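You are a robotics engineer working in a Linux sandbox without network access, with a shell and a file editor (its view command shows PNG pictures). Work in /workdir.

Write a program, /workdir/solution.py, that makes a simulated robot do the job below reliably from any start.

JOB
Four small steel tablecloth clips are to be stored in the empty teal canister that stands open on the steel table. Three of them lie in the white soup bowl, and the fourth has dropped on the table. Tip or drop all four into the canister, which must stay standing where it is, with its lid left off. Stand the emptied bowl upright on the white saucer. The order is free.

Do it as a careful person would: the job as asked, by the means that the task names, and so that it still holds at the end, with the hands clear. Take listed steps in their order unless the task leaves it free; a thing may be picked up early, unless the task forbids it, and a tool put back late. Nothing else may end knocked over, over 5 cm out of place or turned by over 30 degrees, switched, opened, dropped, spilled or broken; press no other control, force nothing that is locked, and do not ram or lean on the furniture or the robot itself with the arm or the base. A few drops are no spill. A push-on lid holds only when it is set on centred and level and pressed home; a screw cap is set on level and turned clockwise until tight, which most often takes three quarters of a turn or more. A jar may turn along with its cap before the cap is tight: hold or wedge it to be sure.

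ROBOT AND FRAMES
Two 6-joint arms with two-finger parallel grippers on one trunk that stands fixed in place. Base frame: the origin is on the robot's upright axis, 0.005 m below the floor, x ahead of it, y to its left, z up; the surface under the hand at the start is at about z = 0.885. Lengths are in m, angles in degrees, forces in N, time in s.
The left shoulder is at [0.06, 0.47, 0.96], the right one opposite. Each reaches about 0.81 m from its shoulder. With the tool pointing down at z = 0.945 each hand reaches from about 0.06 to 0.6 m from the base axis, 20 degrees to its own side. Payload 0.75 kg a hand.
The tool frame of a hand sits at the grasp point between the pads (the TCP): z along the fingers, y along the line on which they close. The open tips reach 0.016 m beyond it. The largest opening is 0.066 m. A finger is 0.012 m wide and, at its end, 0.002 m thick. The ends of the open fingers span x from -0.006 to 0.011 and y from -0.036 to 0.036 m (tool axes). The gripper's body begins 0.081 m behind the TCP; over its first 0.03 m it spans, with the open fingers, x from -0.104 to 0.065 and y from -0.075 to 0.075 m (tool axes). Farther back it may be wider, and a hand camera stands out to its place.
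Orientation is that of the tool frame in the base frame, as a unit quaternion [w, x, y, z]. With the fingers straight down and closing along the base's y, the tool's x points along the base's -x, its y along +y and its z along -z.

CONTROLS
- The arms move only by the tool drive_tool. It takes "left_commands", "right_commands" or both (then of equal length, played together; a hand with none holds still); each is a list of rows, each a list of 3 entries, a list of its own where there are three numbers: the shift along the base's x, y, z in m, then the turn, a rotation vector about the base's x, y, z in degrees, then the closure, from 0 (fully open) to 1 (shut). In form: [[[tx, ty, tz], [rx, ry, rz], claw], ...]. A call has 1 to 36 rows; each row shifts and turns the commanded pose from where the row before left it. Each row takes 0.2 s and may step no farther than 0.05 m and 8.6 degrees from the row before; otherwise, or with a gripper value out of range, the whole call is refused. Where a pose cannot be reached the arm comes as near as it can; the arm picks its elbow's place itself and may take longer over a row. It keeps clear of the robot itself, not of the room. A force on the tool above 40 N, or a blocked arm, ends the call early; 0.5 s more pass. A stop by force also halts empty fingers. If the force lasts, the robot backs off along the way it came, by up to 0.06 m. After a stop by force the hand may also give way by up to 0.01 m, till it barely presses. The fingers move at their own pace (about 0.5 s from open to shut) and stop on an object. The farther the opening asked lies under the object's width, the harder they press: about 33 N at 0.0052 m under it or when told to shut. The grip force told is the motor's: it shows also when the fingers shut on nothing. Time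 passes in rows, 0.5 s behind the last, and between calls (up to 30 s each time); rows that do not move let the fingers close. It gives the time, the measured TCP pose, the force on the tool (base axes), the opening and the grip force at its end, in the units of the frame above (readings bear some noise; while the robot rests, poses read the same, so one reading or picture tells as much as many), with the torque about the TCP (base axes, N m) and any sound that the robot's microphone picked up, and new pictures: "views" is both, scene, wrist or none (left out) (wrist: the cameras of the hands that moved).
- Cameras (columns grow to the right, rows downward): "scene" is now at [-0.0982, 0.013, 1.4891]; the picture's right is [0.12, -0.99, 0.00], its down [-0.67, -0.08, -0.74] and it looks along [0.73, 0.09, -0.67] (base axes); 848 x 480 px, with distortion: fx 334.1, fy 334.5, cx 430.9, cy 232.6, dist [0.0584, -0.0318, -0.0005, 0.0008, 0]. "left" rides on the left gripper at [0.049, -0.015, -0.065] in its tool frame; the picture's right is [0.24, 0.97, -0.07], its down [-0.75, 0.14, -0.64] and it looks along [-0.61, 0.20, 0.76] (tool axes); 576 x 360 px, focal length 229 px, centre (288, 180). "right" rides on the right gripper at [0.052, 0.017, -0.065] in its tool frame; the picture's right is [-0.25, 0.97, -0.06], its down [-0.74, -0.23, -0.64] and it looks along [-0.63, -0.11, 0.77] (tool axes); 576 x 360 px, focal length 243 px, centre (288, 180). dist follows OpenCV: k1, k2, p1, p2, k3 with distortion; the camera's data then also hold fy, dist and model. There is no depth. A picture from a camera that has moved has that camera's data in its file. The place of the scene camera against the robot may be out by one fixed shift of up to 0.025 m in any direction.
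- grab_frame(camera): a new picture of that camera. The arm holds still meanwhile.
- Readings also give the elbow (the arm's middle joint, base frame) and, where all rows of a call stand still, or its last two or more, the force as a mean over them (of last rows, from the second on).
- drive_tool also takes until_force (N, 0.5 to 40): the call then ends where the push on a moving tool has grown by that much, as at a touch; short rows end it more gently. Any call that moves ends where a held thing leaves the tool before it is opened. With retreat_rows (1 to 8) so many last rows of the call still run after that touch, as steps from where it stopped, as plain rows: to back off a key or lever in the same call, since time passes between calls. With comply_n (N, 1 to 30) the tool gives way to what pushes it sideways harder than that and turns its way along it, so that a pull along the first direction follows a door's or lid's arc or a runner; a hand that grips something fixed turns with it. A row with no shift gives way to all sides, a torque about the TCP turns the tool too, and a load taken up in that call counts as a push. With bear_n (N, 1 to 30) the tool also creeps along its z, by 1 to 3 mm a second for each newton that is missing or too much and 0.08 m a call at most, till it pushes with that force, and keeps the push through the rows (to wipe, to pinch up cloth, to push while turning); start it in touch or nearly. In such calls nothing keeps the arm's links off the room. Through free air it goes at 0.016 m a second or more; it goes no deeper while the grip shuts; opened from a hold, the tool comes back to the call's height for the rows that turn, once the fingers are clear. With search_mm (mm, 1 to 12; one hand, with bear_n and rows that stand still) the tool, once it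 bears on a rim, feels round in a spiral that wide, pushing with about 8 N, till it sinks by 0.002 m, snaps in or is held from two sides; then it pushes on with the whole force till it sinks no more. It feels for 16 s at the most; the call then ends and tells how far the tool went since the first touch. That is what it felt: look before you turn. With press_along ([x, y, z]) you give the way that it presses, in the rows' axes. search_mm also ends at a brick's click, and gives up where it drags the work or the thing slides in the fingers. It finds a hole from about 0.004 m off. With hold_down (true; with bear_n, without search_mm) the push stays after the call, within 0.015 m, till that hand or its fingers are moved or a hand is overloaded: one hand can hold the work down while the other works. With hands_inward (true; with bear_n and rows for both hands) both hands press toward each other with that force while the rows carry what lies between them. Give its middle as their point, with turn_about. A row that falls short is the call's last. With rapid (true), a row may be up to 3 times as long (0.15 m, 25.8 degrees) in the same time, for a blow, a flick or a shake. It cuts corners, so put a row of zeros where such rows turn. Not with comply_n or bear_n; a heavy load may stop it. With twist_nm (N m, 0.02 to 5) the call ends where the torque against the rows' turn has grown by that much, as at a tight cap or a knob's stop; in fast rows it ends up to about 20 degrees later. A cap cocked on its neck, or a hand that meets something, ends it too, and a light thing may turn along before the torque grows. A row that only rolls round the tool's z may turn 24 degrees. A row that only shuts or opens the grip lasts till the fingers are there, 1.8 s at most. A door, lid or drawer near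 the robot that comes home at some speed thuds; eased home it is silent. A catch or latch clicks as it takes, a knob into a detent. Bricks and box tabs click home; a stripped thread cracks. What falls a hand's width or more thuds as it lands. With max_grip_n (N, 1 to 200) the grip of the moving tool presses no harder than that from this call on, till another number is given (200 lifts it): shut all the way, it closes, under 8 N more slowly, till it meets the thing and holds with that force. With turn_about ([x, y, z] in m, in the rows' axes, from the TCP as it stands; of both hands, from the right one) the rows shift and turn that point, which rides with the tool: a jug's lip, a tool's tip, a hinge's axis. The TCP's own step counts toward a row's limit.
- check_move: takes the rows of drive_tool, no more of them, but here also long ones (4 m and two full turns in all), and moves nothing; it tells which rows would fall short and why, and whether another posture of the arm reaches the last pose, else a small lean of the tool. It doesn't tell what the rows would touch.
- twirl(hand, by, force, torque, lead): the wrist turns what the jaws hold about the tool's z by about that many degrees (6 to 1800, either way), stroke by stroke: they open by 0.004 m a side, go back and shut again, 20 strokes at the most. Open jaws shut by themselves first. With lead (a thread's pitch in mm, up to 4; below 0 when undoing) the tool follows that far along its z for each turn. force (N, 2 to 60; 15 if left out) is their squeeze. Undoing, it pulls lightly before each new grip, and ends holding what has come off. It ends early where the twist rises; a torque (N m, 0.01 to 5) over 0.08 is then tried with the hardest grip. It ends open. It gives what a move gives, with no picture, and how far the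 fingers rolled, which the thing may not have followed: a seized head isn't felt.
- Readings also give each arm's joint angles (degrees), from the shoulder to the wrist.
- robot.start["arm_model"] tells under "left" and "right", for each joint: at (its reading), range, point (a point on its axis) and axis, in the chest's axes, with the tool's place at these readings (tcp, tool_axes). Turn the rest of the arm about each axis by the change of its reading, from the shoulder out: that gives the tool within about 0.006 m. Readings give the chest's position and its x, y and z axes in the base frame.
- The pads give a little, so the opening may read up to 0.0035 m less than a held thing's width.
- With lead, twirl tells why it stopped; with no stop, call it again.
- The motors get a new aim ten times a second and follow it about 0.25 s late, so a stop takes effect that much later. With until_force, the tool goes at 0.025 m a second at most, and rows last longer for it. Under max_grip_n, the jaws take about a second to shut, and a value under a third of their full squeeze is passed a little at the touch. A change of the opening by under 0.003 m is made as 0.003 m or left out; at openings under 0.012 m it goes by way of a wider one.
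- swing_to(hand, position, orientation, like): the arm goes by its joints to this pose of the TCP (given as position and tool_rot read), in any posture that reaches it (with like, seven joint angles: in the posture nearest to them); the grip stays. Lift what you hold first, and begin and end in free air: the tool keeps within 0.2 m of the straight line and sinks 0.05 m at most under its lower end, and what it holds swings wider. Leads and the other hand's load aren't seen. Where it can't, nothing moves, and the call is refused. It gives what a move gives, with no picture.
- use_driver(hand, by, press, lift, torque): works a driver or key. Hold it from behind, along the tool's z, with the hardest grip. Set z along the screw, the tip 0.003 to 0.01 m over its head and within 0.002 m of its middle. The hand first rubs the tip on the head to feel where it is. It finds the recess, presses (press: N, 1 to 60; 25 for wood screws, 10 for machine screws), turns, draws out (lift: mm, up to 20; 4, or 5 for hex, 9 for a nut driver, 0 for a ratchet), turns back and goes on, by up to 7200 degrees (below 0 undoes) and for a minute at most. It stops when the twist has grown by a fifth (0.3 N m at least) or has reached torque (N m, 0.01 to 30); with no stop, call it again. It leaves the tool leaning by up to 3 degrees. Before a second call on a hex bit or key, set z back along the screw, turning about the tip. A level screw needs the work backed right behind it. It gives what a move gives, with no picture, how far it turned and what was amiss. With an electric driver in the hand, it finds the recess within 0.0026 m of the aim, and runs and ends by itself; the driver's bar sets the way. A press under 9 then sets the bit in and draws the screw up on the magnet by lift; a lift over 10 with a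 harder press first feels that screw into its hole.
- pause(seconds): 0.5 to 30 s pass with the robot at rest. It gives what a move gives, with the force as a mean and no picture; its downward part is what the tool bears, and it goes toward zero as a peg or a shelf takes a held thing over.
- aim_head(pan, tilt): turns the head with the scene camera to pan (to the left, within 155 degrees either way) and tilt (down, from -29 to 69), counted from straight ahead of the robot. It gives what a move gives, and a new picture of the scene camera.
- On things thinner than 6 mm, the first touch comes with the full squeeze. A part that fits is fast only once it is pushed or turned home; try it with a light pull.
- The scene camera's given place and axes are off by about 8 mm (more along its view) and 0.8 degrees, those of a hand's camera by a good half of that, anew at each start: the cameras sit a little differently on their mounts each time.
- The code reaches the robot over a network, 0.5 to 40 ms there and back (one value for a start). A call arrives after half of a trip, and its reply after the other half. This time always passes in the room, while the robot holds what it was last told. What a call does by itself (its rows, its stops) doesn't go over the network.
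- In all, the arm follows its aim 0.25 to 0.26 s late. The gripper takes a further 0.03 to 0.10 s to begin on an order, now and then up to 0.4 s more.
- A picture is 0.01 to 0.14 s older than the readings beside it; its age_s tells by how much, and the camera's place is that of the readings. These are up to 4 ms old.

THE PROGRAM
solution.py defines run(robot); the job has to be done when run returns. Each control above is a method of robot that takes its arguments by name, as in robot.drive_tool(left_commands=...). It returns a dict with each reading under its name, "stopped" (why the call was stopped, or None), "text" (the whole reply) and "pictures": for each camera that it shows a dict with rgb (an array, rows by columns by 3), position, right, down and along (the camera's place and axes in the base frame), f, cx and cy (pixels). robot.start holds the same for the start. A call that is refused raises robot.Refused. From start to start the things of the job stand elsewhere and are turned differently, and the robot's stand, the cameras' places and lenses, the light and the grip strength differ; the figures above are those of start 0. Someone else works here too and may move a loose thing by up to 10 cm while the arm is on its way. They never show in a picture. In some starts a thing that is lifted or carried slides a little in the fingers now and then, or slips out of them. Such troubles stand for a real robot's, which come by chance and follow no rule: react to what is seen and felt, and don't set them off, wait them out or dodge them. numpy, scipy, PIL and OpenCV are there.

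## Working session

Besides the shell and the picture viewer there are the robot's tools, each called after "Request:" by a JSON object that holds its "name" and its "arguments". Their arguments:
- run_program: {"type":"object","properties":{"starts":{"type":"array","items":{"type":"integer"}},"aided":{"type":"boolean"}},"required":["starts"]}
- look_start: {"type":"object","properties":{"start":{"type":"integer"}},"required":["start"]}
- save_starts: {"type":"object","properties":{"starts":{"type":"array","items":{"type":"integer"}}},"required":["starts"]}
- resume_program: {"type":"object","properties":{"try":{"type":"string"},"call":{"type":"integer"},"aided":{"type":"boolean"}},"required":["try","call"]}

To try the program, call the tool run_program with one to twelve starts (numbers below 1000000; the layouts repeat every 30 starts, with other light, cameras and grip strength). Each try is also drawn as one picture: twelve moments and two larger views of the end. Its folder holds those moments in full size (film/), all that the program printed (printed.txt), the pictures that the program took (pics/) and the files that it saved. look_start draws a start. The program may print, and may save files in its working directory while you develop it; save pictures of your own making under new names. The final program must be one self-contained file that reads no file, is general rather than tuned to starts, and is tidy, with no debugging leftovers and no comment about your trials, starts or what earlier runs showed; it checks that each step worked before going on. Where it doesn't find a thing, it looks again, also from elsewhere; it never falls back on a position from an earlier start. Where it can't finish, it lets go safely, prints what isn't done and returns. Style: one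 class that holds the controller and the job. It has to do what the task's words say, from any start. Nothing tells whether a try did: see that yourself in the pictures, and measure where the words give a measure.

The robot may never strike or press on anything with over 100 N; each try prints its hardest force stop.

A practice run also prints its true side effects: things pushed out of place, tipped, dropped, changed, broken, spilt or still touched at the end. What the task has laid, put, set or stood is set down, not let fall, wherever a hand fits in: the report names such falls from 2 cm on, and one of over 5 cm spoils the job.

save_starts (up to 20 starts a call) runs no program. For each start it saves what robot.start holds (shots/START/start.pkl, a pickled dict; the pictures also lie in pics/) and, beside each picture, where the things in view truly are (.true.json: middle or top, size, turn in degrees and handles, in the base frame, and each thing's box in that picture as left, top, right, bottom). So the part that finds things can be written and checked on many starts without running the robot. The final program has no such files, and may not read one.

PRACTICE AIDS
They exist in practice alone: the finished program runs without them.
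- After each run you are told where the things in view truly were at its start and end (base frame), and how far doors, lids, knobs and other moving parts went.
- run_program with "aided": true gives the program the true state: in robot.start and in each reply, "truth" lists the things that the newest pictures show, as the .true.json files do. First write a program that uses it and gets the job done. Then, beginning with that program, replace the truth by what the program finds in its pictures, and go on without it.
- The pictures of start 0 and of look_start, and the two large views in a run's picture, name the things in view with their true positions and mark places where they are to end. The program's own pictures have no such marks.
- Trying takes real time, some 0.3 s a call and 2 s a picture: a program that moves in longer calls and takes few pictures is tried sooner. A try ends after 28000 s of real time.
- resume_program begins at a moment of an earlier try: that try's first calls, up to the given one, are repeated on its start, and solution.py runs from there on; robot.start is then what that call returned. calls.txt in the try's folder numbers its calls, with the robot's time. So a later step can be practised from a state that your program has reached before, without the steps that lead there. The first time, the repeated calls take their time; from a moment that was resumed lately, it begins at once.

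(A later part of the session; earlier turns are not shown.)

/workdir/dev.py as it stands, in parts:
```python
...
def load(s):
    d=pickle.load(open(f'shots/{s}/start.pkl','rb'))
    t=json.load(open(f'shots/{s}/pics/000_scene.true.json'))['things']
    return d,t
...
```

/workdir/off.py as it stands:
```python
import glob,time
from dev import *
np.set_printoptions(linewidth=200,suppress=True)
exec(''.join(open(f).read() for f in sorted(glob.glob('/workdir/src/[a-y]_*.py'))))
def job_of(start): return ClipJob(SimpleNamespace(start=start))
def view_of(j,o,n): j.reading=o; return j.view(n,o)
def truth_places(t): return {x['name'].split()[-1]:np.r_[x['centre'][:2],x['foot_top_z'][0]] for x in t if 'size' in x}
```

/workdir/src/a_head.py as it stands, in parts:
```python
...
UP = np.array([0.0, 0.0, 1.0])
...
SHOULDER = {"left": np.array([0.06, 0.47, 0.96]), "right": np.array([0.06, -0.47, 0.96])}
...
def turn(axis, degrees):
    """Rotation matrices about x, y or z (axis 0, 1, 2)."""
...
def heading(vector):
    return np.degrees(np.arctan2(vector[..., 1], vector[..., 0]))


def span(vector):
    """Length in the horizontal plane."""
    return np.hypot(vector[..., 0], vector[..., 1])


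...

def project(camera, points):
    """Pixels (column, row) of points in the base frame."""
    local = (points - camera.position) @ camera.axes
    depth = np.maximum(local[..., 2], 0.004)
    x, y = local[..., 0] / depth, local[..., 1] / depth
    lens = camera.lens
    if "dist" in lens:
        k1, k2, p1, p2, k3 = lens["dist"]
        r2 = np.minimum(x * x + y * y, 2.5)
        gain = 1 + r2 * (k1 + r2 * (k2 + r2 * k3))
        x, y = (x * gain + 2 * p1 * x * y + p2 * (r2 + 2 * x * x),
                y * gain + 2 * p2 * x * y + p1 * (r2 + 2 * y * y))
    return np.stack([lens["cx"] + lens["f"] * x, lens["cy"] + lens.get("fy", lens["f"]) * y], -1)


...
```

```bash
TRUNK, TRUNK_RADIUS = np.array([-0.15, 0, 0]), 0.14

# The round things: profile''')
s=s.replace('''# The part of the table's plane''','''CLIP_PINCHES = np.array([[0.002, -0.0138, 0], [-0.0138, 0.001, 0], [0.0082, 0.0112, 0]])
CLIP_OPENING = 0.022
# How well a clip's edges must show, and the dark square millimetres that mean one in the bowl.
CLIP_SCORE, CLIP_AREA = 0.3, 40
# The part of the table's plane''')
s=s.replace('''# A clip is a band''','''# Holding and tipping the bowl. Its lip stays short of the canister's middle, and at each angle
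# so high over the rim that the bowl's belly clears it.
GRIP_POINT, GRIP_FLARE, WALL_OPENING = np.array([0.056, 0, 0.044]), 17.0, 0.03
LEAST_GAP = {"bowl": 0.001, "clip": 0.00025}
LIP_BACK, POUR_END = 0.026, 135
LIP_RISE = ([0, 15, 30, 45, 60, 77], [0.078, 0.07, 0.058, 0.044, 0.03, 0.015])

# A clip is a band''')
a=s.index('        self.loaded = None');b=s.index('        self.rng')
s=s[:a]+'''        self.loads = {hand: None for hand in SHOULDER}
        self.thuds = 0
        self.bowl_full = None
        self.table_clear = False
        self.dropped = 0
        self.no_clips = []
'''+s[b:]
s=s.replace('''    def gap(self, hand):''','''    def tool(self, hand):
        return forward(hand, self.joints(hand))

    def holds(self, name):
        return self.held is not None and self.held.name == name

    def gap(self, hand):''')
open('src/a_head.py','w').write(s)
s=open('src/c_vision.py').read()
s=s.replace('if name == "bowl" and self.held:','if self.holds(name):')
s=s.replace('''        others = {"canister": ["bowl"] if self.held else [], "bowl": [] if self.held else ["canister"],
''','''        carried = self.holds("bowl")
        others = {"canister": ["bowl"] if carried else [], "bowl": [] if carried else ["canister"],
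''')
s=s.replace('''            if found.support < 0.7:
                return False
''','''            if found.support < 0.85:
                continue
''').replace('''rim - HEIGHT[name] * UP
        return True
''','''rim - HEIGHT[name] * UP
''')
s=s.replace('[0.6] * 3, [1.0] * 6, 0.015]','[0.6] * 3, 0.015, [1.0, 1.0] * len(self.places)]')
s=s.replace('''            feet = np.c_[values[30:36].reshape(3, 2), np.full(3, NOMINAL_TABLE + values[36])]
            return errors, dict(zip(PROFILE, feet))''','''            feet = [np.append(place, NOMINAL_TABLE + values[30]) for place in values[31:].reshape(-1, 2)]
            return errors, dict(zip(self.places, feet))''')
s=s.replace('''+ [self.places[name][:2] for name in PROFILE] + [[self.table - NOMINAL_TABLE]])''','''+ [[self.table - NOMINAL_TABLE]] + [foot[:2] for foot in self.places.values()])''')
s=s.replace('NOMINAL_TABLE + values[36]','NOMINAL_TABLE + values[30]')
s=s.replace('''        for names, within in ((["canister"], 0.09), (["bowl", "saucer"], 0.036)):''','''        for names, within in ((["canister"], 0.09), (list(self.places)[1:], 0.036)):''')
s=s.replace('for name in PROFILE if view.name == "scene" else names:','for name in self.places if view.name == "scene" else names:')
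s=s.replace('''[1, 1, 0.001, 0.2, 0.2])''','''[1, 1, 0.004 if name == "bowl" else 0.0003, 0.2, 0.2])''')
open('src/c_vision.py','w').write(s)
E
cat > src/z_dev.py <<'E'


import pickle, time, traceback, copy
class Spy:
    def __init__(s, robot):
        s.r = robot; s.start = robot.start; s.Refused = robot.Refused; s.log = [dict(robot.start)]; s.job = None
        s.out = open('trace.txt', 'w')
    def say(s, *a):
        print('[%d]' % (len(s.log) - 1), *a, file=s.out, flush=True)
    def __getattr__(s, name):
        def call(**k):
            o = getattr(s.r, name)(**k); j = s.job
            e = dict(o); e['call'] = name; e['args'] = k
            e['stack'] = [f.name for f in traceback.extract_stack() if hasattr(ClipJob, f.name)]
            e['state'] = copy.deepcopy({a: getattr(j, a) for a in ('errors', 'hands', 'table', 'places', 'held', 'opening', 'trend', 'loads', 'bowl_full', 'dropped')})
            s.log.append(e)
            odd = [l for l in o['text'].split('\n') if l.startswith('heard') or 'reach' in l]
            if o.get('stopped') or odd: s.say('   !', o.get('stopped'), odd)
            return o
        return call
def brief(x):
    if isinstance(x, np.ndarray): return str(np.round(x, 3).tolist()) if x.size < 8 else 'arr%s' % (x.shape,)
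    if isinstance(x, (float, np.floating)): return '%.4f' % x
    if isinstance(x, SimpleNamespace):
        return x.name if hasattr(x, 'picture') else '<' + ' '.join(k + '=' + brief(v) for k, v in vars(x).items() if k in ('hand', 'foot', 'support', 'in_view', 'score', 'face', 'yaw')) + '>'
    if isinstance(x, (list, tuple)): return '[' + ','.join(map(brief, x)) + ']'
    if isinstance(x, dict): return '{' + ','.join(k + ':' + brief(v) for k, v in x.items()) + '}'
    return str(x)
def run(robot):
    spy = Spy(robot); job = spy.job = ClipJob(spy)
    def wrap(name):
        f = getattr(job, name)
        def g(*a, **k):
            t = time.process_time()
            if name in loud: spy.say('>', name)
            try: r = f(*a, **k)
            except Exception as e:
                spy.say('  X', name, repr(e)); raise
            if name == 'drive':
                if len(a[1]): spy.say('    drive', spy.log[-1]['stack'][-3], a[0], 'err', np.round((job.tool(a[0])[0] - forward(a[0], a[1][-1])[0]) * 1000, 1), np.round(job.joints(a[0]) - a[1][-1], 1), 'h %.3f' % (job.tool(a[0])[0][2] - job.table), 'gap', job.gap(a[0]), 'F %.0f' % np.linalg.norm(job.reading[a[0] + '_ft_force']))
            elif name == 'fit':
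                if job.hands: spy.say('   fit', a[0], brief(a[1]), brief(r))
            elif name == 'grip': spy.say('   grip', a, job.gap(a[0]), job.reading[a[0] + '_grasp_force'])
            elif name == 'fit_clip':
                if r.score > .2: spy.say('   clip', brief(r))
            elif name not in loud: spy.say('  ', name, brief(r), '%.1fs' % (time.process_time() - t))
            return r
        setattr(job, name, g)
    loud = 'get_bearings take_bowl pour stand_bowl take_clip drop_clip let_go give_up'.split()
    for n in loud + 'drive fit grip calibrate follow check_hold inspect_bowl search_table fit_clip plan_bowl plan_pinch'.split(): wrap(n)
    try: job.run()
    except Exception: spy.say(traceback.format_exc()); print(traceback.format_exc()[-700:])
    finally: pickle.dump(spy.log, open('log.pkl', 'wb'))
E
cat > build.sh <<'E'
#!/bin/bash
cd /workdir
if [ "$1" = final ]; then cat src/[a-y]_*.py > solution.py; else cat src/[a-z]_*.py > solution.py; fi
python3 -m py_compile solution.py && wc -l solution.py
E
chmod +x build.sh; ./build.sh
cat > t10.py <<'E'
from off import *
import sys
def fake(j,h,q):
    j.reading=dict(j.reading);j.reading[h+'_joint angles']=np.insert(q*SENSE[h],2,0)
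def setup(s):
    d,t=load(s);j=job_of(d);T=truth_places(t);j.places={n:T[n] for n in PROFILE};j.table=T['canister'][2];j.hands=list(SHOULDER)
    for h in SHOULDER: fake(j,h,REST)
    c=[x for x in t if 'clip' in x['name'] and span(x['centre']-T['bowl'])>.1][0]
    ax=turn(2,c['yaw']);mid=c['centre']+ax@[-.0105,-.0054,0]
    clip=SimpleNamespace(foot=np.r_[mid[:2],j.table],middle=mid,axes=ax,face=0,size=1)
    return j,clip
if __name__=='__main__':
  for s in range(30):
    j,clip=setup(s);t0=time.time()
    try:
        held,paths=j.plan_bowl(np.zeros((1,3)))
        r=[j.plan_standing(held,j.places['bowl'],tilts=(0,6))[1],j.plan_placing(held)[1],*j.plan_pour(held,paths[0][0])]
        tilt=np.degrees(np.arccos(min(1,(forward(held.hand,paths[1][-1])[1]@held.axes)[2,2])))
        print(s,held.hand,'lean',np.degrees(np.arcsin(held.axes[2,1])).round(),np.round(r,2),'tilt',tilt.round(),'free',[int(freedom(p).min()) for p in paths],round(time.time()-t0,1),end=' | ')
    except RuntimeError as e: print(s,e,end=' | ')
    try:
        h,p,_=j.plan_pinch(clip,j.hands);dp,dr=j.plan_drop(h,FINGERTIP)
        ax=forward(h,p[-1])[1]
        print(h,'lean',np.degrees(np.arcsin(ax[2,:2])).round(),j.ease(h,p[None],.022).round(2),'drop',np.degrees(np.arccos(-forward(h,dp[-1])[1][2,2]*.99999)).round(),round(dr,2))
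    except RuntimeError as e: print(e)
E
python3 t10.py
```

```text
1308 solution.pyTraceback (most recent call last):
  File "/workdir/t10.py", line 16, in <module>
    held,paths=j.plan_bowl(np.zeros((1,3)))
               ~~~~~~~~~~~^^^^^^^^^^^^^^^^^
  File "<string>", line 979, in plan_bowl
  File "<string>", line 946, in plan_standing
NameError: name 'upward' is not defined
```

```bash
cd /workdir && python3 - <<'E'
s=open('src/a_head.py').read()
s=s.replace('''def project(camera''','''def upward(hand, point, inward):
    """A way up from a point that slants toward the shoulder, to stay within reach."""
    return UP - inward * turn(2, heading(point - SHOULDER[hand]))[:, 0]


def project(camera''')
open('src/a_head.py','w').write(s)
E
python3 t10.py
```

```text
0 right lean 30.0 [  1.    1.  170.  180.    0.9] tilt 0.0 free [26, 24, 25] 0.1 | left lean [0. 0.] [1.] drop 40.0 0.61
1 right lean -30.0 [  1.    1.  310.  180.    0.7] tilt 0.0 free [27, 26, 26] 0.1 | left lean [-19. -16.] [1.] drop 60.0 0.03
2 right lean -30.0 [  1.     1.   310.   180.     0.71] tilt 0.0 free [24, 22, 24] 0.1 | left lean [ 0. -0.] [1.] drop 60.0 0.16
3 right lean -30.0 [  1.     1.   320.   180.     0.71] tilt 0.0 free [25, 23, 27] 0.1 | left lean [-0.  0.] [1.] drop 50.0 0.4
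4 left lean -38.0 [  1.     1.   220.   180.     0.75] tilt 0.0 free [22, 25, 25] 0.1 | left lean [-0.  0.] [1.] drop 30.0 0.64Traceback (most recent call last):
  File "/workdir/t10.py", line 14, in <module>
    j,clip=setup(s);t0=time.time()
           ~~~~~^^^
  File "/workdir/t10.py", line 8, in setup
    c=[x for x in t if 'clip' in x['name'] and span(x['centre']-T['bowl'])>.1][0]
      ~~~~~~~~~~~~~~~~~~~~~~~~~~~~~~~~~~~~~~~~~~~~~~~~~~~~~~~~~~~~~~~~~~~~~~~~^^^
IndexError: list index out of range
```

```bash
cd /workdir && python3 - <<'E'
s=open('t10.py').read()
s=s.replace("c=[x for x in t if 'clip' in x['name'] and span(x['centre']-T['bowl'])>.1][0]","t+=[x for h in SHOULDER for x in json.load(open(f'shots/{s}/pics/000_{h}.true.json'))['things']]\n    c=([x for x in t if 'clip' in x['name'] and span(x['centre']-T['bowl'])>.1]+[dict(centre=T['canister']+[.1,.06,.006],yaw=30)])[0]")
open('t10.py','w').write(s)
E
python3 t10.py
```

```text
0 right lean 30.0 [  1.    1.  170.  180.    0.9] tilt 0.0 free [26, 24, 25] 0.1 | left lean [0. 0.] [1.] drop 40.0 0.61
1 right lean -30.0 [  1.    1.  310.  180.    0.7] tilt 0.0 free [27, 26, 26] 0.1 | left lean [-19. -16.] [1.] drop 60.0 0.03
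2 right lean -30.0 [  1.     1.   310.   180.     0.71] tilt 0.0 free [24, 22, 24] 0.1 | left lean [ 0. -0.] [1.] drop 60.0 0.16
3 right lean -30.0 [  1.     1.   320.   180.     0.71] tilt 0.0 free [25, 23, 27] 0.1 | left lean [-0.  0.] [1.] drop 50.0 0.4
4 left lean -38.0 [  1.     1.   220.   180.     0.75] tilt 0.0 free [22, 25, 25] 0.1 | left lean [-0.  0.] [1.] drop 30.0 0.64
5 left lean -30.0 [  1.     1.   220.   180.     0.91] tilt 0.0 free [25, 26, 27] 0.1 | left lean [10.  0.] [0.85] drop 30.0 0.64
6 right lean 30.0 [  1.     1.   160.   180.     0.89] tilt 0.0 free [25, 22, 23] 0.1 | right lean [-30.   8.] [0.74] drop 30.0 0.64
7 right lean 38.0 [  1.     1.   140.   180.     0.85] tilt 0.0 free [28, 24, 24] 0.1 | left lean [-10.   0.] [1.] drop 50.0 0.37
8 right lean 38.0 [  1.     1.   160.   180.     0.89] tilt 0.0 free [24, 22, 24] 0.1 | left lean [-0.  0.] [1.] drop 30.0 0.64
9 left lean -38.0 [  1.     1.   230.   180.     0.91] tilt 0.0 free [23, 24, 23] 0.1 | left lean [-0.  0.] [1.] drop 30.0 0.64
10 right lean -38.0 [  0.97   1.   340.   165.     0.34] tilt 0.0 free [38, 22, 10] 0.1 | left lean [20. -0.] [0.91] drop 30.0 0.64
11 right lean -30.0 [  1.     1.   320.   180.     0.86] tilt 0.0 free [22, 23, 26] 0.1 | left lean [-0.  0.] [1.] drop 40.0 0.53
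12 left lean 30.0 [  1.     1.    60.   180.     0.91] tilt 0.0 free [24, 24, 24] 0.1 | left lean [-0.  0.] [1.] drop 30.0 0.64
13 right lean -30.0 [  1.    1.  330.  180.    0.7] tilt 0.0 free [26, 22, 26] 0.1 | left lean [-0.  0.] [1.] drop 30.0 0.64
14 right lean 30.0 [  1.     1.   150.   180.     0.86] tilt 0.0 free [28, 24, 25] 0.1 | left lean [-0. -0.] [1.] drop 30.0 0.64
15 right lean -38.0 [  0.85   1.   320.   180.     0.86] tilt 0.0 free [36, 22, 21] 0.1 | left lean [-0.  0.] [1.] drop 40.0 0.58
16 left lean -30.0 [  1.     1.   230.   180.     0.94] tilt 0.0 free [26, 22, 27] 0.1 | left lean [-0.  0.] [1.] drop 30.0 0.64
17 left lean 38.0 [  0.85   1.    30.   180.     0.9 ] tilt 0.0 free [18, 24, 22] 0.1 | left lean [-0.  0.] [1.] drop 30.0 0.64
18 right lean -38.0 [  1.     1.   330.   180.     0.87] tilt 0.0 free [26, 22, 22] 0.1 | left lean [-10.  -0.] [1.] drop 40.0 0.61
19 right lean 30.0 [  1.     1.   150.   180.     0.85] tilt 0.0 free [28, 22, 26] 0.1 | left lean [-10.  -0.] [1.] drop 30.0 0.64
20 right lean 38.0 [  1.     1.   140.   195.     0.45] tilt 0.0 free [24, 23, 15] 0.1 | left lean [0. 0.] [1.] drop 30.0 0.64
21 right lean -38.0 [  1.     1.   340.   180.     0.89] tilt 0.0 free [22, 24, 27] 0.1 | left lean [-0.  0.] [1.] drop 30.0 0.64
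22 right lean -38.0 [  0.98   1.   330.   180.     0.72] tilt 0.0 free [26, 24, 23] 0.1 | left lean [-10.   0.] [1.] drop 60.0 0.11
23 right lean -38.0 [  0.84   1.   340.   165.     0.5 ] tilt 0.0 free [27, 23, 14] 0.1 | left lean [ 0. -0.] [1.] drop 30.0 0.64
24 right lean 38.0 [  1.     0.99 120.   180.     0.68] tilt 0.0 free [30, 21, 24] 0.1 | right lean [20.  0.] [1.] drop 30.0 0.64
25 right lean -38.0 [  0.9    1.   340.   180.     0.87] tilt 0.0 free [29, 23, 25] 0.1 | left lean [-0. -0.] [1.] drop 30.0 0.64
26 right lean -38.0 [  1.     1.   330.   180.     0.72] tilt 0.0 free [25, 25, 24] 0.1 | left lean [-0. -0.] [1.] drop 30.0 0.64
27 right lean 38.0 [  1.     1.   150.   180.     0.88] tilt 0.0 free [22, 25, 22] 0.1 | left lean [-0.  0.] [1.] drop 50.0 0.35
28 left lean -30.0 [  0.9    1.   220.   180.     0.85] tilt 0.0 free [19, 23, 23] 0.1 | left lean [-0. -0.] [1.] drop 30.0 0.64
29 right lean 46.0 [  0.77   0.62 140.   180.     0.67] tilt 0.0 free [33, 13, 25] 0.1 | left lean [-0.  0.] [1.] drop 30.0 0.64
```

```bash
cd /workdir && ./build.sh
```

```text
1313 solution.py
```

Request:
{"name": "run_program", "arguments": {"starts": [0,5], "aided": true}}

```text
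start 0: the program ran to its end; ended at 315 s after 159 calls; force stops 0; side effects: none; picture: runs/005_start0/film.png
truly, at the start (base frame, m): tablecloth clip middle [0.471, -0.275, 0.925], turned -112.0 degrees; canister middle [0.288, -0.085, 0.953], turned -3.0 degrees; tablecloth clip middle [0.494, -0.253, 0.913], turned -57.0 degrees; tablecloth clip middle [0.466, -0.257, 0.9], turned 11.0 degrees; tablecloth clip middle [0.275, 0.085, 0.892], turned -139.0 degrees; soup bowl middle [0.472, -0.256, 0.914], turned -88.0 degrees; saucer middle [0.625, -0.168, 0.893], turned -88.0 degrees; stained napkin middle [0.456, 0.423, 0.886], its own corners [[0.228, 0.519, 0.886], [0.355, 0.197, 0.886], [0.686, 0.326, 0.886], [0.557, 0.654, 0.887]], 99% lying open
truly, at the end (base frame, m): canister middle [0.288, -0.085, 0.953], turned -3.0 degrees; tablecloth clip middle [0.257, -0.1, 0.911], turned 117.0 degrees; tablecloth clip middle [0.299, -0.096, 0.91], turned 80.0 degrees; soup bowl middle [0.629, -0.166, 0.923], turned -71.0 degrees; saucer middle [0.625, -0.168, 0.893], turned -88.0 degrees; stained napkin middle [0.456, 0.423, 0.886], its own corners [[0.228, 0.519, 0.886], [0.355, 0.197, 0.886], [0.686, 0.326, 0.886], [0.557, 0.654, 0.887]], 99% lying open; napkin middle [0.486, -0.546, 0.886], its own corners [[0.31, -0.349, 0.887], [0.293, -0.713, 0.886], [0.653, -0.735, 0.886], [0.669, -0.372, 0.886]], 100% lying open
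Trying again: something is in the way under the hand
Trying again: something is in the way under the hand
solution.py:682: RuntimeWarning: invalid value encountered in divide
  edges = shade ** 2 / (np.abs(shade) ** 2 + noise ** 2 + np.abs(3 * tints[0]) ** 2 + np.abs(1.5 * tints[1]) ** 2)
All clips are in the canister, and the bowl stands on the saucer.

start 5: the program ran to its end; ended at 465 s after 220 calls; force stops 0; side effects: none; picture: runs/005_start5/film.png
truly, at the start (base frame, m): tablecloth clip middle [0.469, 0.028, 0.919], turned -114.0 degrees; canister middle [0.417, 0.255, 0.947], turned 173.0 degrees; tablecloth clip middle [0.492, 0.05, 0.908], turned -57.0 degrees; tablecloth clip middle [0.465, 0.047, 0.894], turned 17.0 degrees; soup bowl middle [0.47, 0.048, 0.908], turned -88.0 degrees; saucer middle [0.633, 0.17, 0.887], turned 10.0 degrees; napkin middle [0.486, -0.243, 0.88], its own corners [[0.309, -0.047, 0.881], [0.295, -0.411, 0.88], [0.655, -0.431, 0.88], [0.669, -0.067, 0.88]], 100% lying open
truly, at the end (base frame, m): tablecloth clip middle [0.42, 0.273, 0.89], turned -11.0 degrees; canister middle [0.416, 0.254, 0.947], turned 173.0 degrees; tablecloth clip middle [0.446, 0.26, 0.899], turned 69.0 degrees; soup bowl middle [0.632, 0.168, 0.917], turned -63.0 degrees; saucer middle [0.633, 0.17, 0.887], turned 10.0 degrees; lid middle [0.596, 0.432, 0.901], turned -88.0 degrees; napkin middle [0.486, -0.243, 0.88], its own corners [[0.309, -0.047, 0.881], [0.295, -0.411, 0.88], [0.655, -0.431, 0.88], [0.669, -0.067, 0.88]], 100% lying open; stained napkin middle [0.451, 0.726, 0.88], its own corners [[0.221, 0.82, 0.88], [0.351, 0.499, 0.88], [0.68, 0.63, 0.88], [0.55, 0.958, 0.881]], 99% lying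 open
Trying again: something is in the way under the hand
solution.py:682: RuntimeWarning: invalid value encountered in divide
  edges = shade ** 2 / (np.abs(shade) ** 2 + noise ** 2 + np.abs(3 * tints[0]) ** 2 + np.abs(1.5 * tints[1]) ** 2)
Trying again: a clip lies where no hand can take it to the canister
Trying again: a clip lies where no hand can take it to the canister
Trying again: a clip lies where no hand can take it to the canister
All clips are in the canister, and the bowl stands on the saucer.
```

View /workdir/runs/005_start0/film.png

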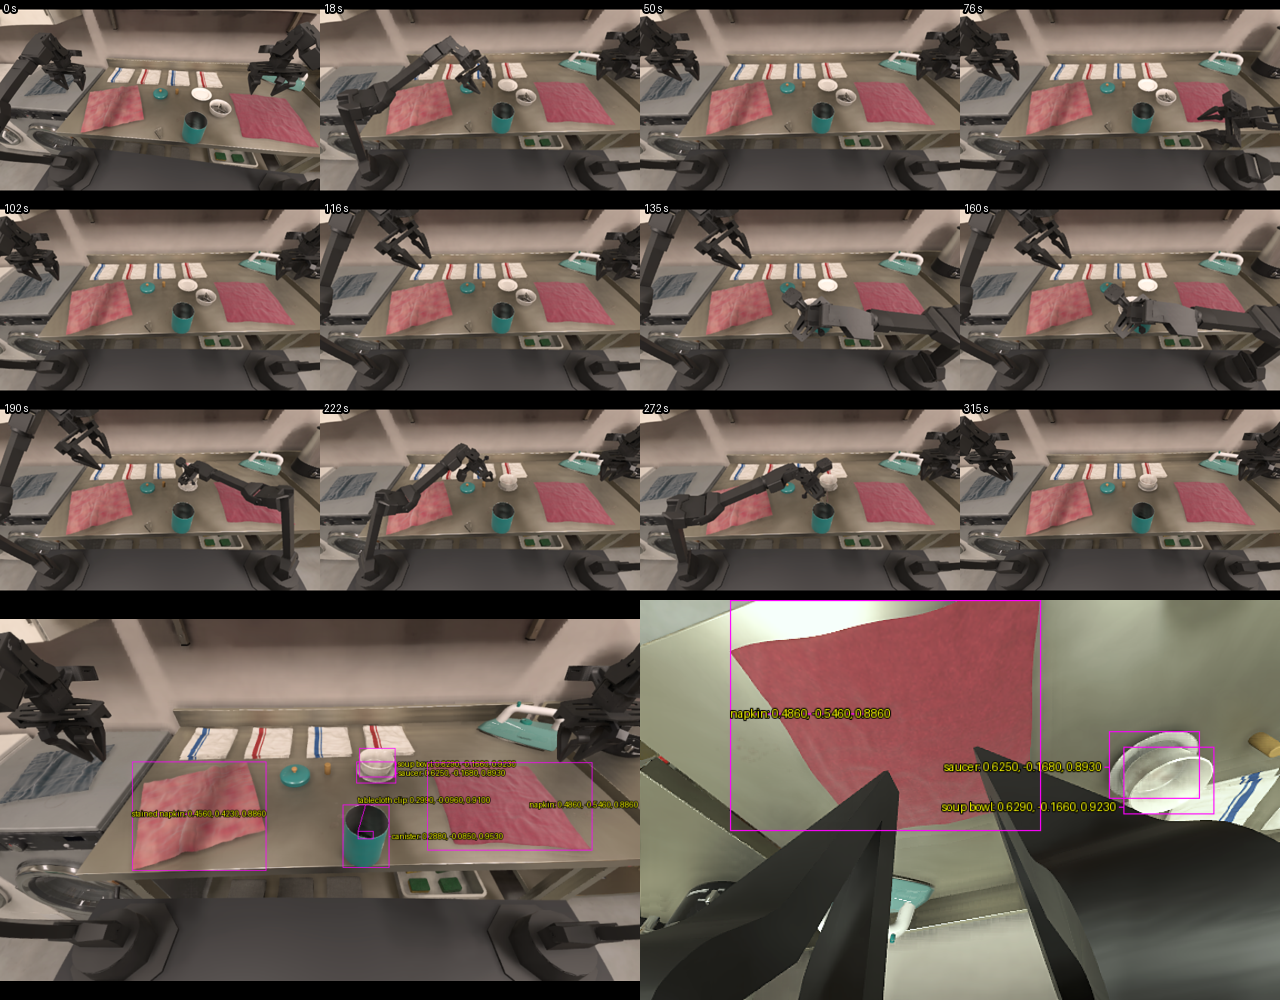

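```bash
cd /workdir; cut -c1-170 runs/005_start0/trace.txt
```

```text
[0] > get_bearings
[1]     drive travel left err [ 0.3 -0.8 -2.4] [-0.1  0.3  0.2 -0.1  0.2  0. ] h 0.314 gap 0.0661 F 17
[2]     drive travel right err [-3.1  1.1  0.7] [ 0.7 -0.3  0.1 -0.6  0.5  0.3] h 0.317 gap 0.0661 F 18
[6]     drive travel left err [1.7 4.  2. ] [ 0.2 -0.3 -0.3 -0.4  1.   0.4] h 0.330 gap 0.0661 F 8
[9]     drive travel left err [-0.4 -1.1  0.3] [-0.2 -0.3  0.4  0.2 -0.7  0.1] h 0.284 gap 0.0661 F 27
[12]     drive travel left err [ 1.4 -1.8 -2.8] [-0.1  0.8 -0.8  0.4  0.3 -0.1] h 0.220 gap 0.0661 F 17
[15]     drive travel left err [-0.9  0.4  1.2] [ 0.2  0.3 -0.9 -0.8  0.8  0.1] h 0.313 gap 0.0661 F 27
[18]     drive travel left err [-2.1 -3.2 -0. ] [-0.3  0.4 -0.4  0.4 -0.1 -0.6] h 0.208 gap 0.0661 F 14
[21]     drive travel left err [0.4 3.3 1.8] [ 1.2 -0.1 -0.4 -0.   1.2  1.5] h 0.239 gap 0.0661 F 11
[24]     drive travel left err [-0.2 -0.7 -3. ] [ 0.2 -0.3  0.9 -0.5 -0.6 -0.9] h 0.314 gap 0.0661 F 16
[26]     drive travel right err [0.8 0.1 0.1] [-0.3 -0.2  0.5 -1.1 -0.6  0.9] h 0.242 gap 0.0661 F 11
[30]     drive travel right err [-0.5  1.1 -0.2] [ 2.3  0.5 -0.3 -2.7  0.3  3.1] h 0.214 gap 0.0661 F 13
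[33]     drive travel right err [ 1.2 -0.6  2.5] [ 0.3  0.1 -1.1 -1.3  0.4  0.5] h 0.264 gap 0.0661 F 20
[36]     drive travel right err [-4.7  2.6 -2.4] [-0.7 -1.2  0.5  0.1  0.8  0.1] h 0.330 gap 0.0661 F 9
[39]     drive travel right err [ 2.6 -2.   1.7] [-0.8 -0.3  0.2  0.9 -0.2  0.3] h 0.356 gap 0.0661 F 32
[42]     drive travel right err [ 0.2 -0.5  0.3] [-0.1 -0.  -0.1  0.3  0.2 -0. ] h 0.254 gap 0.0661 F 17
[45]     drive travel right err [-0.6  0.8 -1.1] [ 0.4 -0.4  0.6 -0.3 -0.5 -0.3] h 0.315 gap 0.0661 F 10
[45]    calibrate {scene:0.9915,left:0.9677,right:0.9553} 1.5s
[46]    follow 0.0005 0.0s
[47]     drive travel left err [0.6 0.8 1.2] [ 0.2  0.1 -0.4  0.   0.1  0.2] h 0.318 gap 0.0661 F 18
[48]    fit canister [scene] <foot=[0.287, -0.085, 0.885] in_view=104 support=0.9615>
[48]    fit bowl [scene] <foot=[0.471, -0.254, 0.886] in_view=78 support=1.0000>
[48]    fit saucer [scene] <foot=[0.625, -0.166, 0.885] in_view=52 support=1.0000>
[48]    follow 0.0002 0.0s
[49]     drive travel right err [2.2 0.3 2.2] [-0.   0.4 -1.1 -0.1  0.4  0.5] h 0.154 gap 0.0661 F 24
[52]    fit bowl [right,scene] <foot=[0.472, -0.254, 0.884] in_view=97 support=0.9691>
[52]    follow 0.0016 0.0s
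[52]    inspect_bowl arr(2242, 3) 0.1s
[53]     drive travel right err [-0.6  0.8 -1.4] [ 0.3 -0.3  0.5 -0.2 -0.3 -0.1] h 0.315 gap 0.0661 F 11
[53] > take_bowl
[53]    plan_bowl [<hand=right foot=[0.029, -0.041, 0.051]>,[arr(3, 6),arr(3, 6),arr(10, 6)]] 0.1s
[54]     drive travel left err [-0.5 -0.6  0. ] [-0.   0.3 -0.4 -0.3  0.4  0.1] h 0.404 gap 0.0661 F 23
[55]    grip ('right', 0.03) 0.03 0.0
[56]     drive travel right err [ 2.4  1.  -0.7] [-0.5  0.5 -0.8  1.2  0.1 -0.8] h 0.104 gap 0.03 F 8
[58]    fit bowl [scene,left] <foot=[0.473, -0.255, 0.883] in_view=79 support=0.8481>
[58]    fit canister [scene,left] <foot=[0.288, -0.085, 0.885] in_view=208 support=0.9375>
[58]    follow 0.0009 0.0s
[59]     drive glide right err [-1.  -1.5  0.1] [-0.1 -0.4  0.5  0.1 -0.3 -0.1] h 0.076 gap 0.03 F 8
[60]     drive glide right err [-1.3  0.1 -0.1] [ 0.3 -0.1  0.4 -1.  -0.1  1.2] h 0.043 gap 0.03 F 12
[61]    grip ('right', 0) 0.0046 32.8
[62]     drive glide right err [-0.8  0.6 -0.5] [ 0.   0.  -0.1  0.4  0.1 -0.7] h 0.067 gap 0.0046 F 15
[63]     drive glide right err [0.9 0.7 0.4] [ 0.1  0.3 -0.4 -0.1  0.3 -0.1] h 0.118 gap 0.0046 F 18
[63] > pour
[64]     drive travel right err [-1.1 -4.   4.6] [-0.  -1.3  1.   0.3 -0.5  0.6] h 0.220 gap 0.0046 F 23
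[66]    fit bowl [scene,left] <foot=[0.215, -0.03, 1.061] in_view=61 support=0.9180>
[66]    check_hold 0.0059 0.0s
[66]    fit canister [scene,left] <foot=[0.288, -0.086, 0.885] in_view=85 support=0.9647>
[66]    follow 0.0007 0.0s
[67]     drive settle right err [ 0.5  1.5 -5.6] [-0.   0.7  0.  -0.1 -0.1 -0. ] h 0.195 gap 0.0046 F 24
[68]     drive pour right err [ 1.  -0.9  2.8] [-0.  -0.2 -0.2 -0.3  0.2 -0.4] h 0.236 gap 0.0046 F 23
[69]     drive pour right err [-1.7  1.1  1.1] [ 0.4 -0.  -0.1 -0.4 -0.2  0.3] h 0.254 gap 0.0046 F 15
[71]    fit canister [scene,left] <foot=[0.288, -0.085, 0.885] in_view=125 support=0.9600>
[71]    follow 0.0005 0.0s
[72]     drive pour right err [-0.  -0.3 -0.2] [-0.1  0.1 -0.2 -0.1  0.4 -0.4] h 0.258 gap 0.0046 F 19
[73]     drive pour right err [ 0.1 -0.6  1.9] [-0.  -0.1 -0.3 -0.4  0.1  0.1] h 0.261 gap 0.0046 F 4
[74]    ! None ['heard: thud']
[74]     drive pour right err [-1.5  0.  -0.2] [ 0.1 -0.2  0.4  0.3 -0.1 -0.2] h 0.264 gap 0.0046 F 4
[75]     drive pour right err [ 1.7  0.5 -1.2] [-0.1  0.5 -0.7 -0.6  0.3  0.5] h 0.257 gap 0.0046 F 4
[76]     drive pour right err [-0.6  1.4 -0.7] [ 0.2  0.3 -0.2 -0.   0.1 -0.3] h 0.238 gap 0.0046 F 5
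[77]     drive pour right err [ 0.9  0.3 -1.9] [0.  0.3 0.1 0.2 0.  0.5] h 0.237 gap 0.0046 F 9
[78]     drive pour right err [-0.8 -1.7  7.3] [ 0.1 -1.2  0.5  0.  -0.7  0.8] h 0.228 gap 0.0046 F 21
[78] > stand_bowl
[79]     drive travel right err [-1.1  0.9  7.6] [ 0.4 -0.4 -0.4 -1.   0.5  0.1] h 0.136 gap 0.0046 F 22
[81]    fit bowl [scene,left] <foot=[0.6, -0.178, 0.977] in_view=64 support=0.7656>
[81]    check_hold 0.0032 0.1s
[81]    fit saucer [scene,left] <foot=[0.625, -0.166, 0.885] in_view=85 support=1.0000>
[81]    follow 0.0004 0.0s
[82]     drive travel right err [ 1.2 -0.4 -1.6] [-0.2  0.2 -0.1  0.2 -0.1 -0.1] h 0.128 gap 0.0046 F 31
[83]     drive glide right err [0.7 0.7 1.4] [ 0.   0.3 -0.7 -0.1  0.5  0.3] h 0.081 gap 0.0046 F 30
[84]    ! stopped in row 2 (right hand): the force on the tool changed by as much as was asked; the commanded pose now lies on the row's line, as far along as the tool go
[84]     drive glide right err [ 1.2  1.5 47.9] [ 0.  -1.  -7.4  1.8  8.2 -2.5] h 0.077 gap 0.0046 F 12
[85]    ! stopped in row 2 (right hand): the force on the tool changed by as much as was asked; the commanded pose now lies on the row's line, as far along as the tool go
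[85]     drive glide right err [ 1.6  0.5 50.3] [-0.1 -1.  -7.9  1.9  8.8 -3. ] h 0.079 gap 0.0046 F 2
[85]   X stand_bowl RuntimeError('something is in the way under the hand')
[85] > stand_bowl
[86]     drive travel right err [-1.   1.9 -8.6] [ 0.2  0.5  0.6 -0.2 -0.5  0.4] h 0.121 gap 0.0046 F 29
[88]    fit bowl [scene,left] <foot=[0.596, -0.179, 0.96] in_view=64 support=0.6562>
[88]    check_hold 0.0022 0.1s
[88]    fit saucer [scene,left] <foot=[0.625, -0.166, 0.885] in_view=76 support=1.0000>
[88]    follow 0.0001 0.0s
[89]     drive glide right err [-0.7 -1.5 10.8] [-0.1 -1.3  0.5  0.  -0.1 -0.5] h 0.090 gap 0.0046 F 30
[90]     drive settle right err [1.  0.4 0.5] [-0.1  0.1 -0.3  0.2 -0.  -0. ] h 0.080 gap 0.0046 F 32
[91]    ! stopped in row 2 (right hand): the force on the tool changed by as much as was asked; the commanded pose now lies on the row's line, as far along as the tool go
[91]     drive glide right err [ 0.3 -0.2 48.9] [-0.1 -1.6 -6.6  1.9  7.9 -2.5] h 0.078 gap 0.0046 F 21
[91]   X stand_bowl RuntimeError('something is in the way under the hand')
[91] > stand_bowl
[92]     drive travel right err [ 0.5  1.6 -5.2] [ 0.1  0.9 -0.7 -0.   0.5 -0.4] h 0.124 gap 0.0046 F 31
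[94]    fit bowl [scene,left] <foot=[0.599, -0.179, 0.964] in_view=64 support=0.6719>
[94]    check_hold 0.0006 0.1s
[94]    fit saucer [scene,left] <foot=[0.625, -0.166, 0.885] in_view=78 support=1.0000>
[94]    follow 0.0000 0.0s
[95]     drive glide right err [ 0.1 -1.1 12.5] [-0.1 -0.8 -0.7  0.1  0.9  0.1] h 0.092 gap 0.0046 F 30
[96]     drive settle right err [ 0.8 -0.7  0.2] [-0.1 -0.2  0.5 -0.2 -0.6  0.2] h 0.079 gap 0.0042 F 8
[97]    ! stopped in row 10 (right hand): the force on the tool changed by as much as was asked; the commanded pose now lies on the row's line, as far along as the tool g
[97]     drive glide right err [ 1.4  0.3 27.2] [-0.1 -0.8 -3.8  1.1  4.4 -1.9] h 0.056 gap 0.0042 F 5
[98]    grip ('right', 0.012) 0.0122 0.2
[99]    grip ('right', 0.03) 0.03 0.1
[100]     drive glide right err [  0.2   2.3 -14.1] [ 0.2  1.7 -0.6 -0.   0.6  0.2] h 0.105 gap 0.03 F 27
[101]     drive travel left err [-3.   1.8  1.4] [ 0.5 -0.4  0.  -0.1  0.4 -0. ] h 0.318 gap 0.0661 F 18
[102]     drive travel right err [-0.3 -1.2  5.5] [-0.3  0.  -1.2  0.   0.5 -0.6] h 0.322 gap 0.03 F 16
[103]    fit canister [scene] <foot=[0.288, -0.085, 0.885] in_view=104 support=0.9615>
[103]    fit bowl [scene] <foot=[0.627, -0.164, 0.894] in_view=78 support=0.9615>
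[103]    fit saucer [scene] <foot=[0.625, -0.166, 0.885] in_view=33 support=1.0000>
[103]    follow 0.0015 0.0s
[104]     drive travel right err [-3.7 -2.9  1.8] [-0.2 -1.6  2.5  0.3 -1.  -0.8] h 0.165 gap 0.03 F 28
[107]    fit bowl [right,scene] <foot=[0.63, -0.164, 0.892] in_view=93 support=0.9355>
[107]    follow 0.0027 0.0s
[107]    inspect_bowl [] 0.1s
[108]     drive travel right err [ 1.1 -1.7 -6.6] [-0.1 -0.4  1.7 -0.4 -1.3  0.1] h 0.310 gap 0.03 F 6
[109]    fit canister [scene] <foot=[0.288, -0.085, 0.885] in_view=104 support=0.9712>
[109]    fit bowl [scene] <foot=[0.629, -0.165, 0.893] in_view=78 support=0.9744>
[109]    follow 0.0012 0.0s
[110]     drive travel left err [1.4 3.7 1.6] [ 0.3 -0.2 -0.3  0.4  0.6 -0.2] h 0.235 gap 0.0661 F 30
[113]     drive travel left err [-0.1 -2.9  3.3] [-0.3 -0.5  0.7  0.3 -1.5  0. ] h 0.228 gap 0.0661 F 30
[117]     drive travel left err [-0.3  0.7 -1.3] [ 0.1 -0.3  0.5  0.1 -0.4 -0.1] h 0.315 gap 0.0661 F 15
[118]     drive travel right err [3.9 2.3 2.3] [-0.2  0.9 -1.2 -0.1  0.2 -0.4] h 0.308 gap 0.03 F 17
[121]     drive travel right err [-3.1  2.3 -2. ] [ 0.6  0.4 -0.1 -0.3  0.5  0.7] h 0.428 gap 0.03 F 22
[125]     drive travel right err [-1.1  0.6  0.1] [ 0.2 -0.2  0.1 -0.1  0.1  0.3] h 0.317 gap 0.03 F 18
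[125]    clip <foot=[0.282, 0.096, 0.885] face=0.0000 yaw=222.0000 score=0.5532>
[125]    clip <foot=[0.192, 0.29, 0.885] face=1.0000 yaw=162.0000 score=0.3217>
[125]    clip <foot=[0.216, -0.455, 0.885] face=0.0000 yaw=84.0000 score=0.2304>
[125]    clip <foot=[0.174, 0.162, 0.885] face=3.0000 yaw=357.0000 score=0.2140>
[125]    search_table [<foot=[0.282, 0.096, 0.885] face=0.0000 yaw=222.0000 score=0.5532>,<foot=[0.192, 0.29, 0.885] face=1.0000 yaw=162.0000 score=0.3217>] 2.9s
[125] > take_clip
[125]    plan_pinch [left,arr(3, 6),0.0220] 0.0s
[126]    grip ('left', 0.022) 0.0217 0.1
[127]     drive travel left err [ 2.2  0.8 -0.2] [ 0.3  0.2 -0.3 -0.1  0.2  0.3] h 0.092 gap 0.0217 F 6
[130]    fit canister [left,scene] <foot=[0.288, -0.085, 0.885] in_view=104 support=0.9712>
[130]    follow 0.0000 0.0s
[130]    clip <foot=[0.28, 0.099, 0.885] face=0.0000 yaw=225.0000 score=0.5200>
[130]    plan_pinch [left,arr(3, 6),0.0220] 0.0s
[130]    grip ('left', 0.022) 0.0217 0.1
[131]     drive glide left err [-0.  -0.2 -0. ] [ 0.   0.  -0.  -0.1 -0.   0.6] h 0.039 gap 0.0217 F 8
[132]     drive glide left err [ 0.5 -0.5 -1.4] [ 0.   0.5 -0.4  0.   0.3 -0.2] h 0.016 gap 0.0217 F 4
[133]    grip ('left', 0) 0.0011 33.1
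[134]     drive glide left err [ 0.   0.9 -2.5] [ 0.   0.2  0.2  0.1 -0.1 -0.2] h 0.036 gap 0.0011 F 11
[135]     drive lift left err [-2.2 -0.7  2.3] [-0.2 -0.5  0.3 -0.2 -0.4 -0.1] h 0.199 gap 0.0011 F 22
[135] > drop_clip
[136]     drive travel left err [1.5 2.1 6.3] [ 0.3 -0.3 -0.6 -0.3  0.6  0.3] h 0.223 gap 0.0011 F 4
[138]    fit canister [scene,left] <foot=[0.288, -0.085, 0.885] in_view=115 support=0.9565>
[138]    follow 0.0002 0.0s
[139]     drive glide left err [-0.7 -1.3 -1. ] [-0.2  0.3 -0.4  0.3  0.3  0.1] h 0.170 gap 0.0011 F 18
[140]    ! None ['heard: thud']
[140]    grip ('left', 0.0231) 0.0232 0.1
[141]     drive glide left err [-0.3  0.8  1.9] [ 0.  -0.2 -0.  -0.   0.1 -0.6] h 0.218 gap 0.0232 F 26
[142]     drive travel left err [ 0.3 -0.9 -3.7] [-0.1 -0.4  1.1 -0.1 -0.9 -0.6] h 0.313 gap 0.0232 F 15
[143]    fit canister [scene] <foot=[0.288, -0.085, 0.885] in_view=104 support=0.9712>
[143]    fit bowl [scene] <foot=[0.628, -0.165, 0.893] in_view=78 support=0.9615>
[143]    follow 0.0006 0.0s
[145]     drive travel left err [ 1.6 -3.8  1.7] [-0.   1.  -1.9 -0.1  0.6  0.2] h 0.213 gap 0.0232 F 25
[148]     drive travel left err [-2.3  1.2 -3.5] [-0.1  0.1  0.3 -0.5  0.6 -0.2] h 0.291 gap 0.0232 F 20
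[152]     drive travel left err [-0.9  1.3 -0.9] [ 0.6 -0.3  0.4 -0.4 -0.2  0.5] h 0.316 gap 0.0232 F 16
[153]     drive travel right err [ 1.  -0.9 -0.2] [-0.4 -0.2  0.3  0.2 -0.4 -0.3] h 0.208 gap 0.03 F 9
[156]     drive travel right err [ 2.6 -2.8  3.4] [-1.9 -0.1 -0.7  0.9  0.5 -1.6] h 0.338 gap 0.03 F 11
[159]     drive travel right err [ 2.8  3.2 -4.5] [ 1.2  0.1  0.8 -0.7 -0.9  0.2] h 0.312 gap 0.03 F 19
[159]    clip <foot=[0.731, 0.176, 0.885] face=1.0000 yaw=105.0000 score=0.2144>
[159]    clip <foot=[0.729, 0.021, 0.885] face=1.0000 yaw=258.0000 score=0.2523>
[159]    clip <foot=[0.718, -0.073, 0.885] face=0.0000 yaw=348.0000 score=0.2399>
[159]    clip <foot=[0.212, -0.181, 0.885] face=1.0000 yaw=174.0000 score=0.2209>
[159]    search_table [] 2.5s
```

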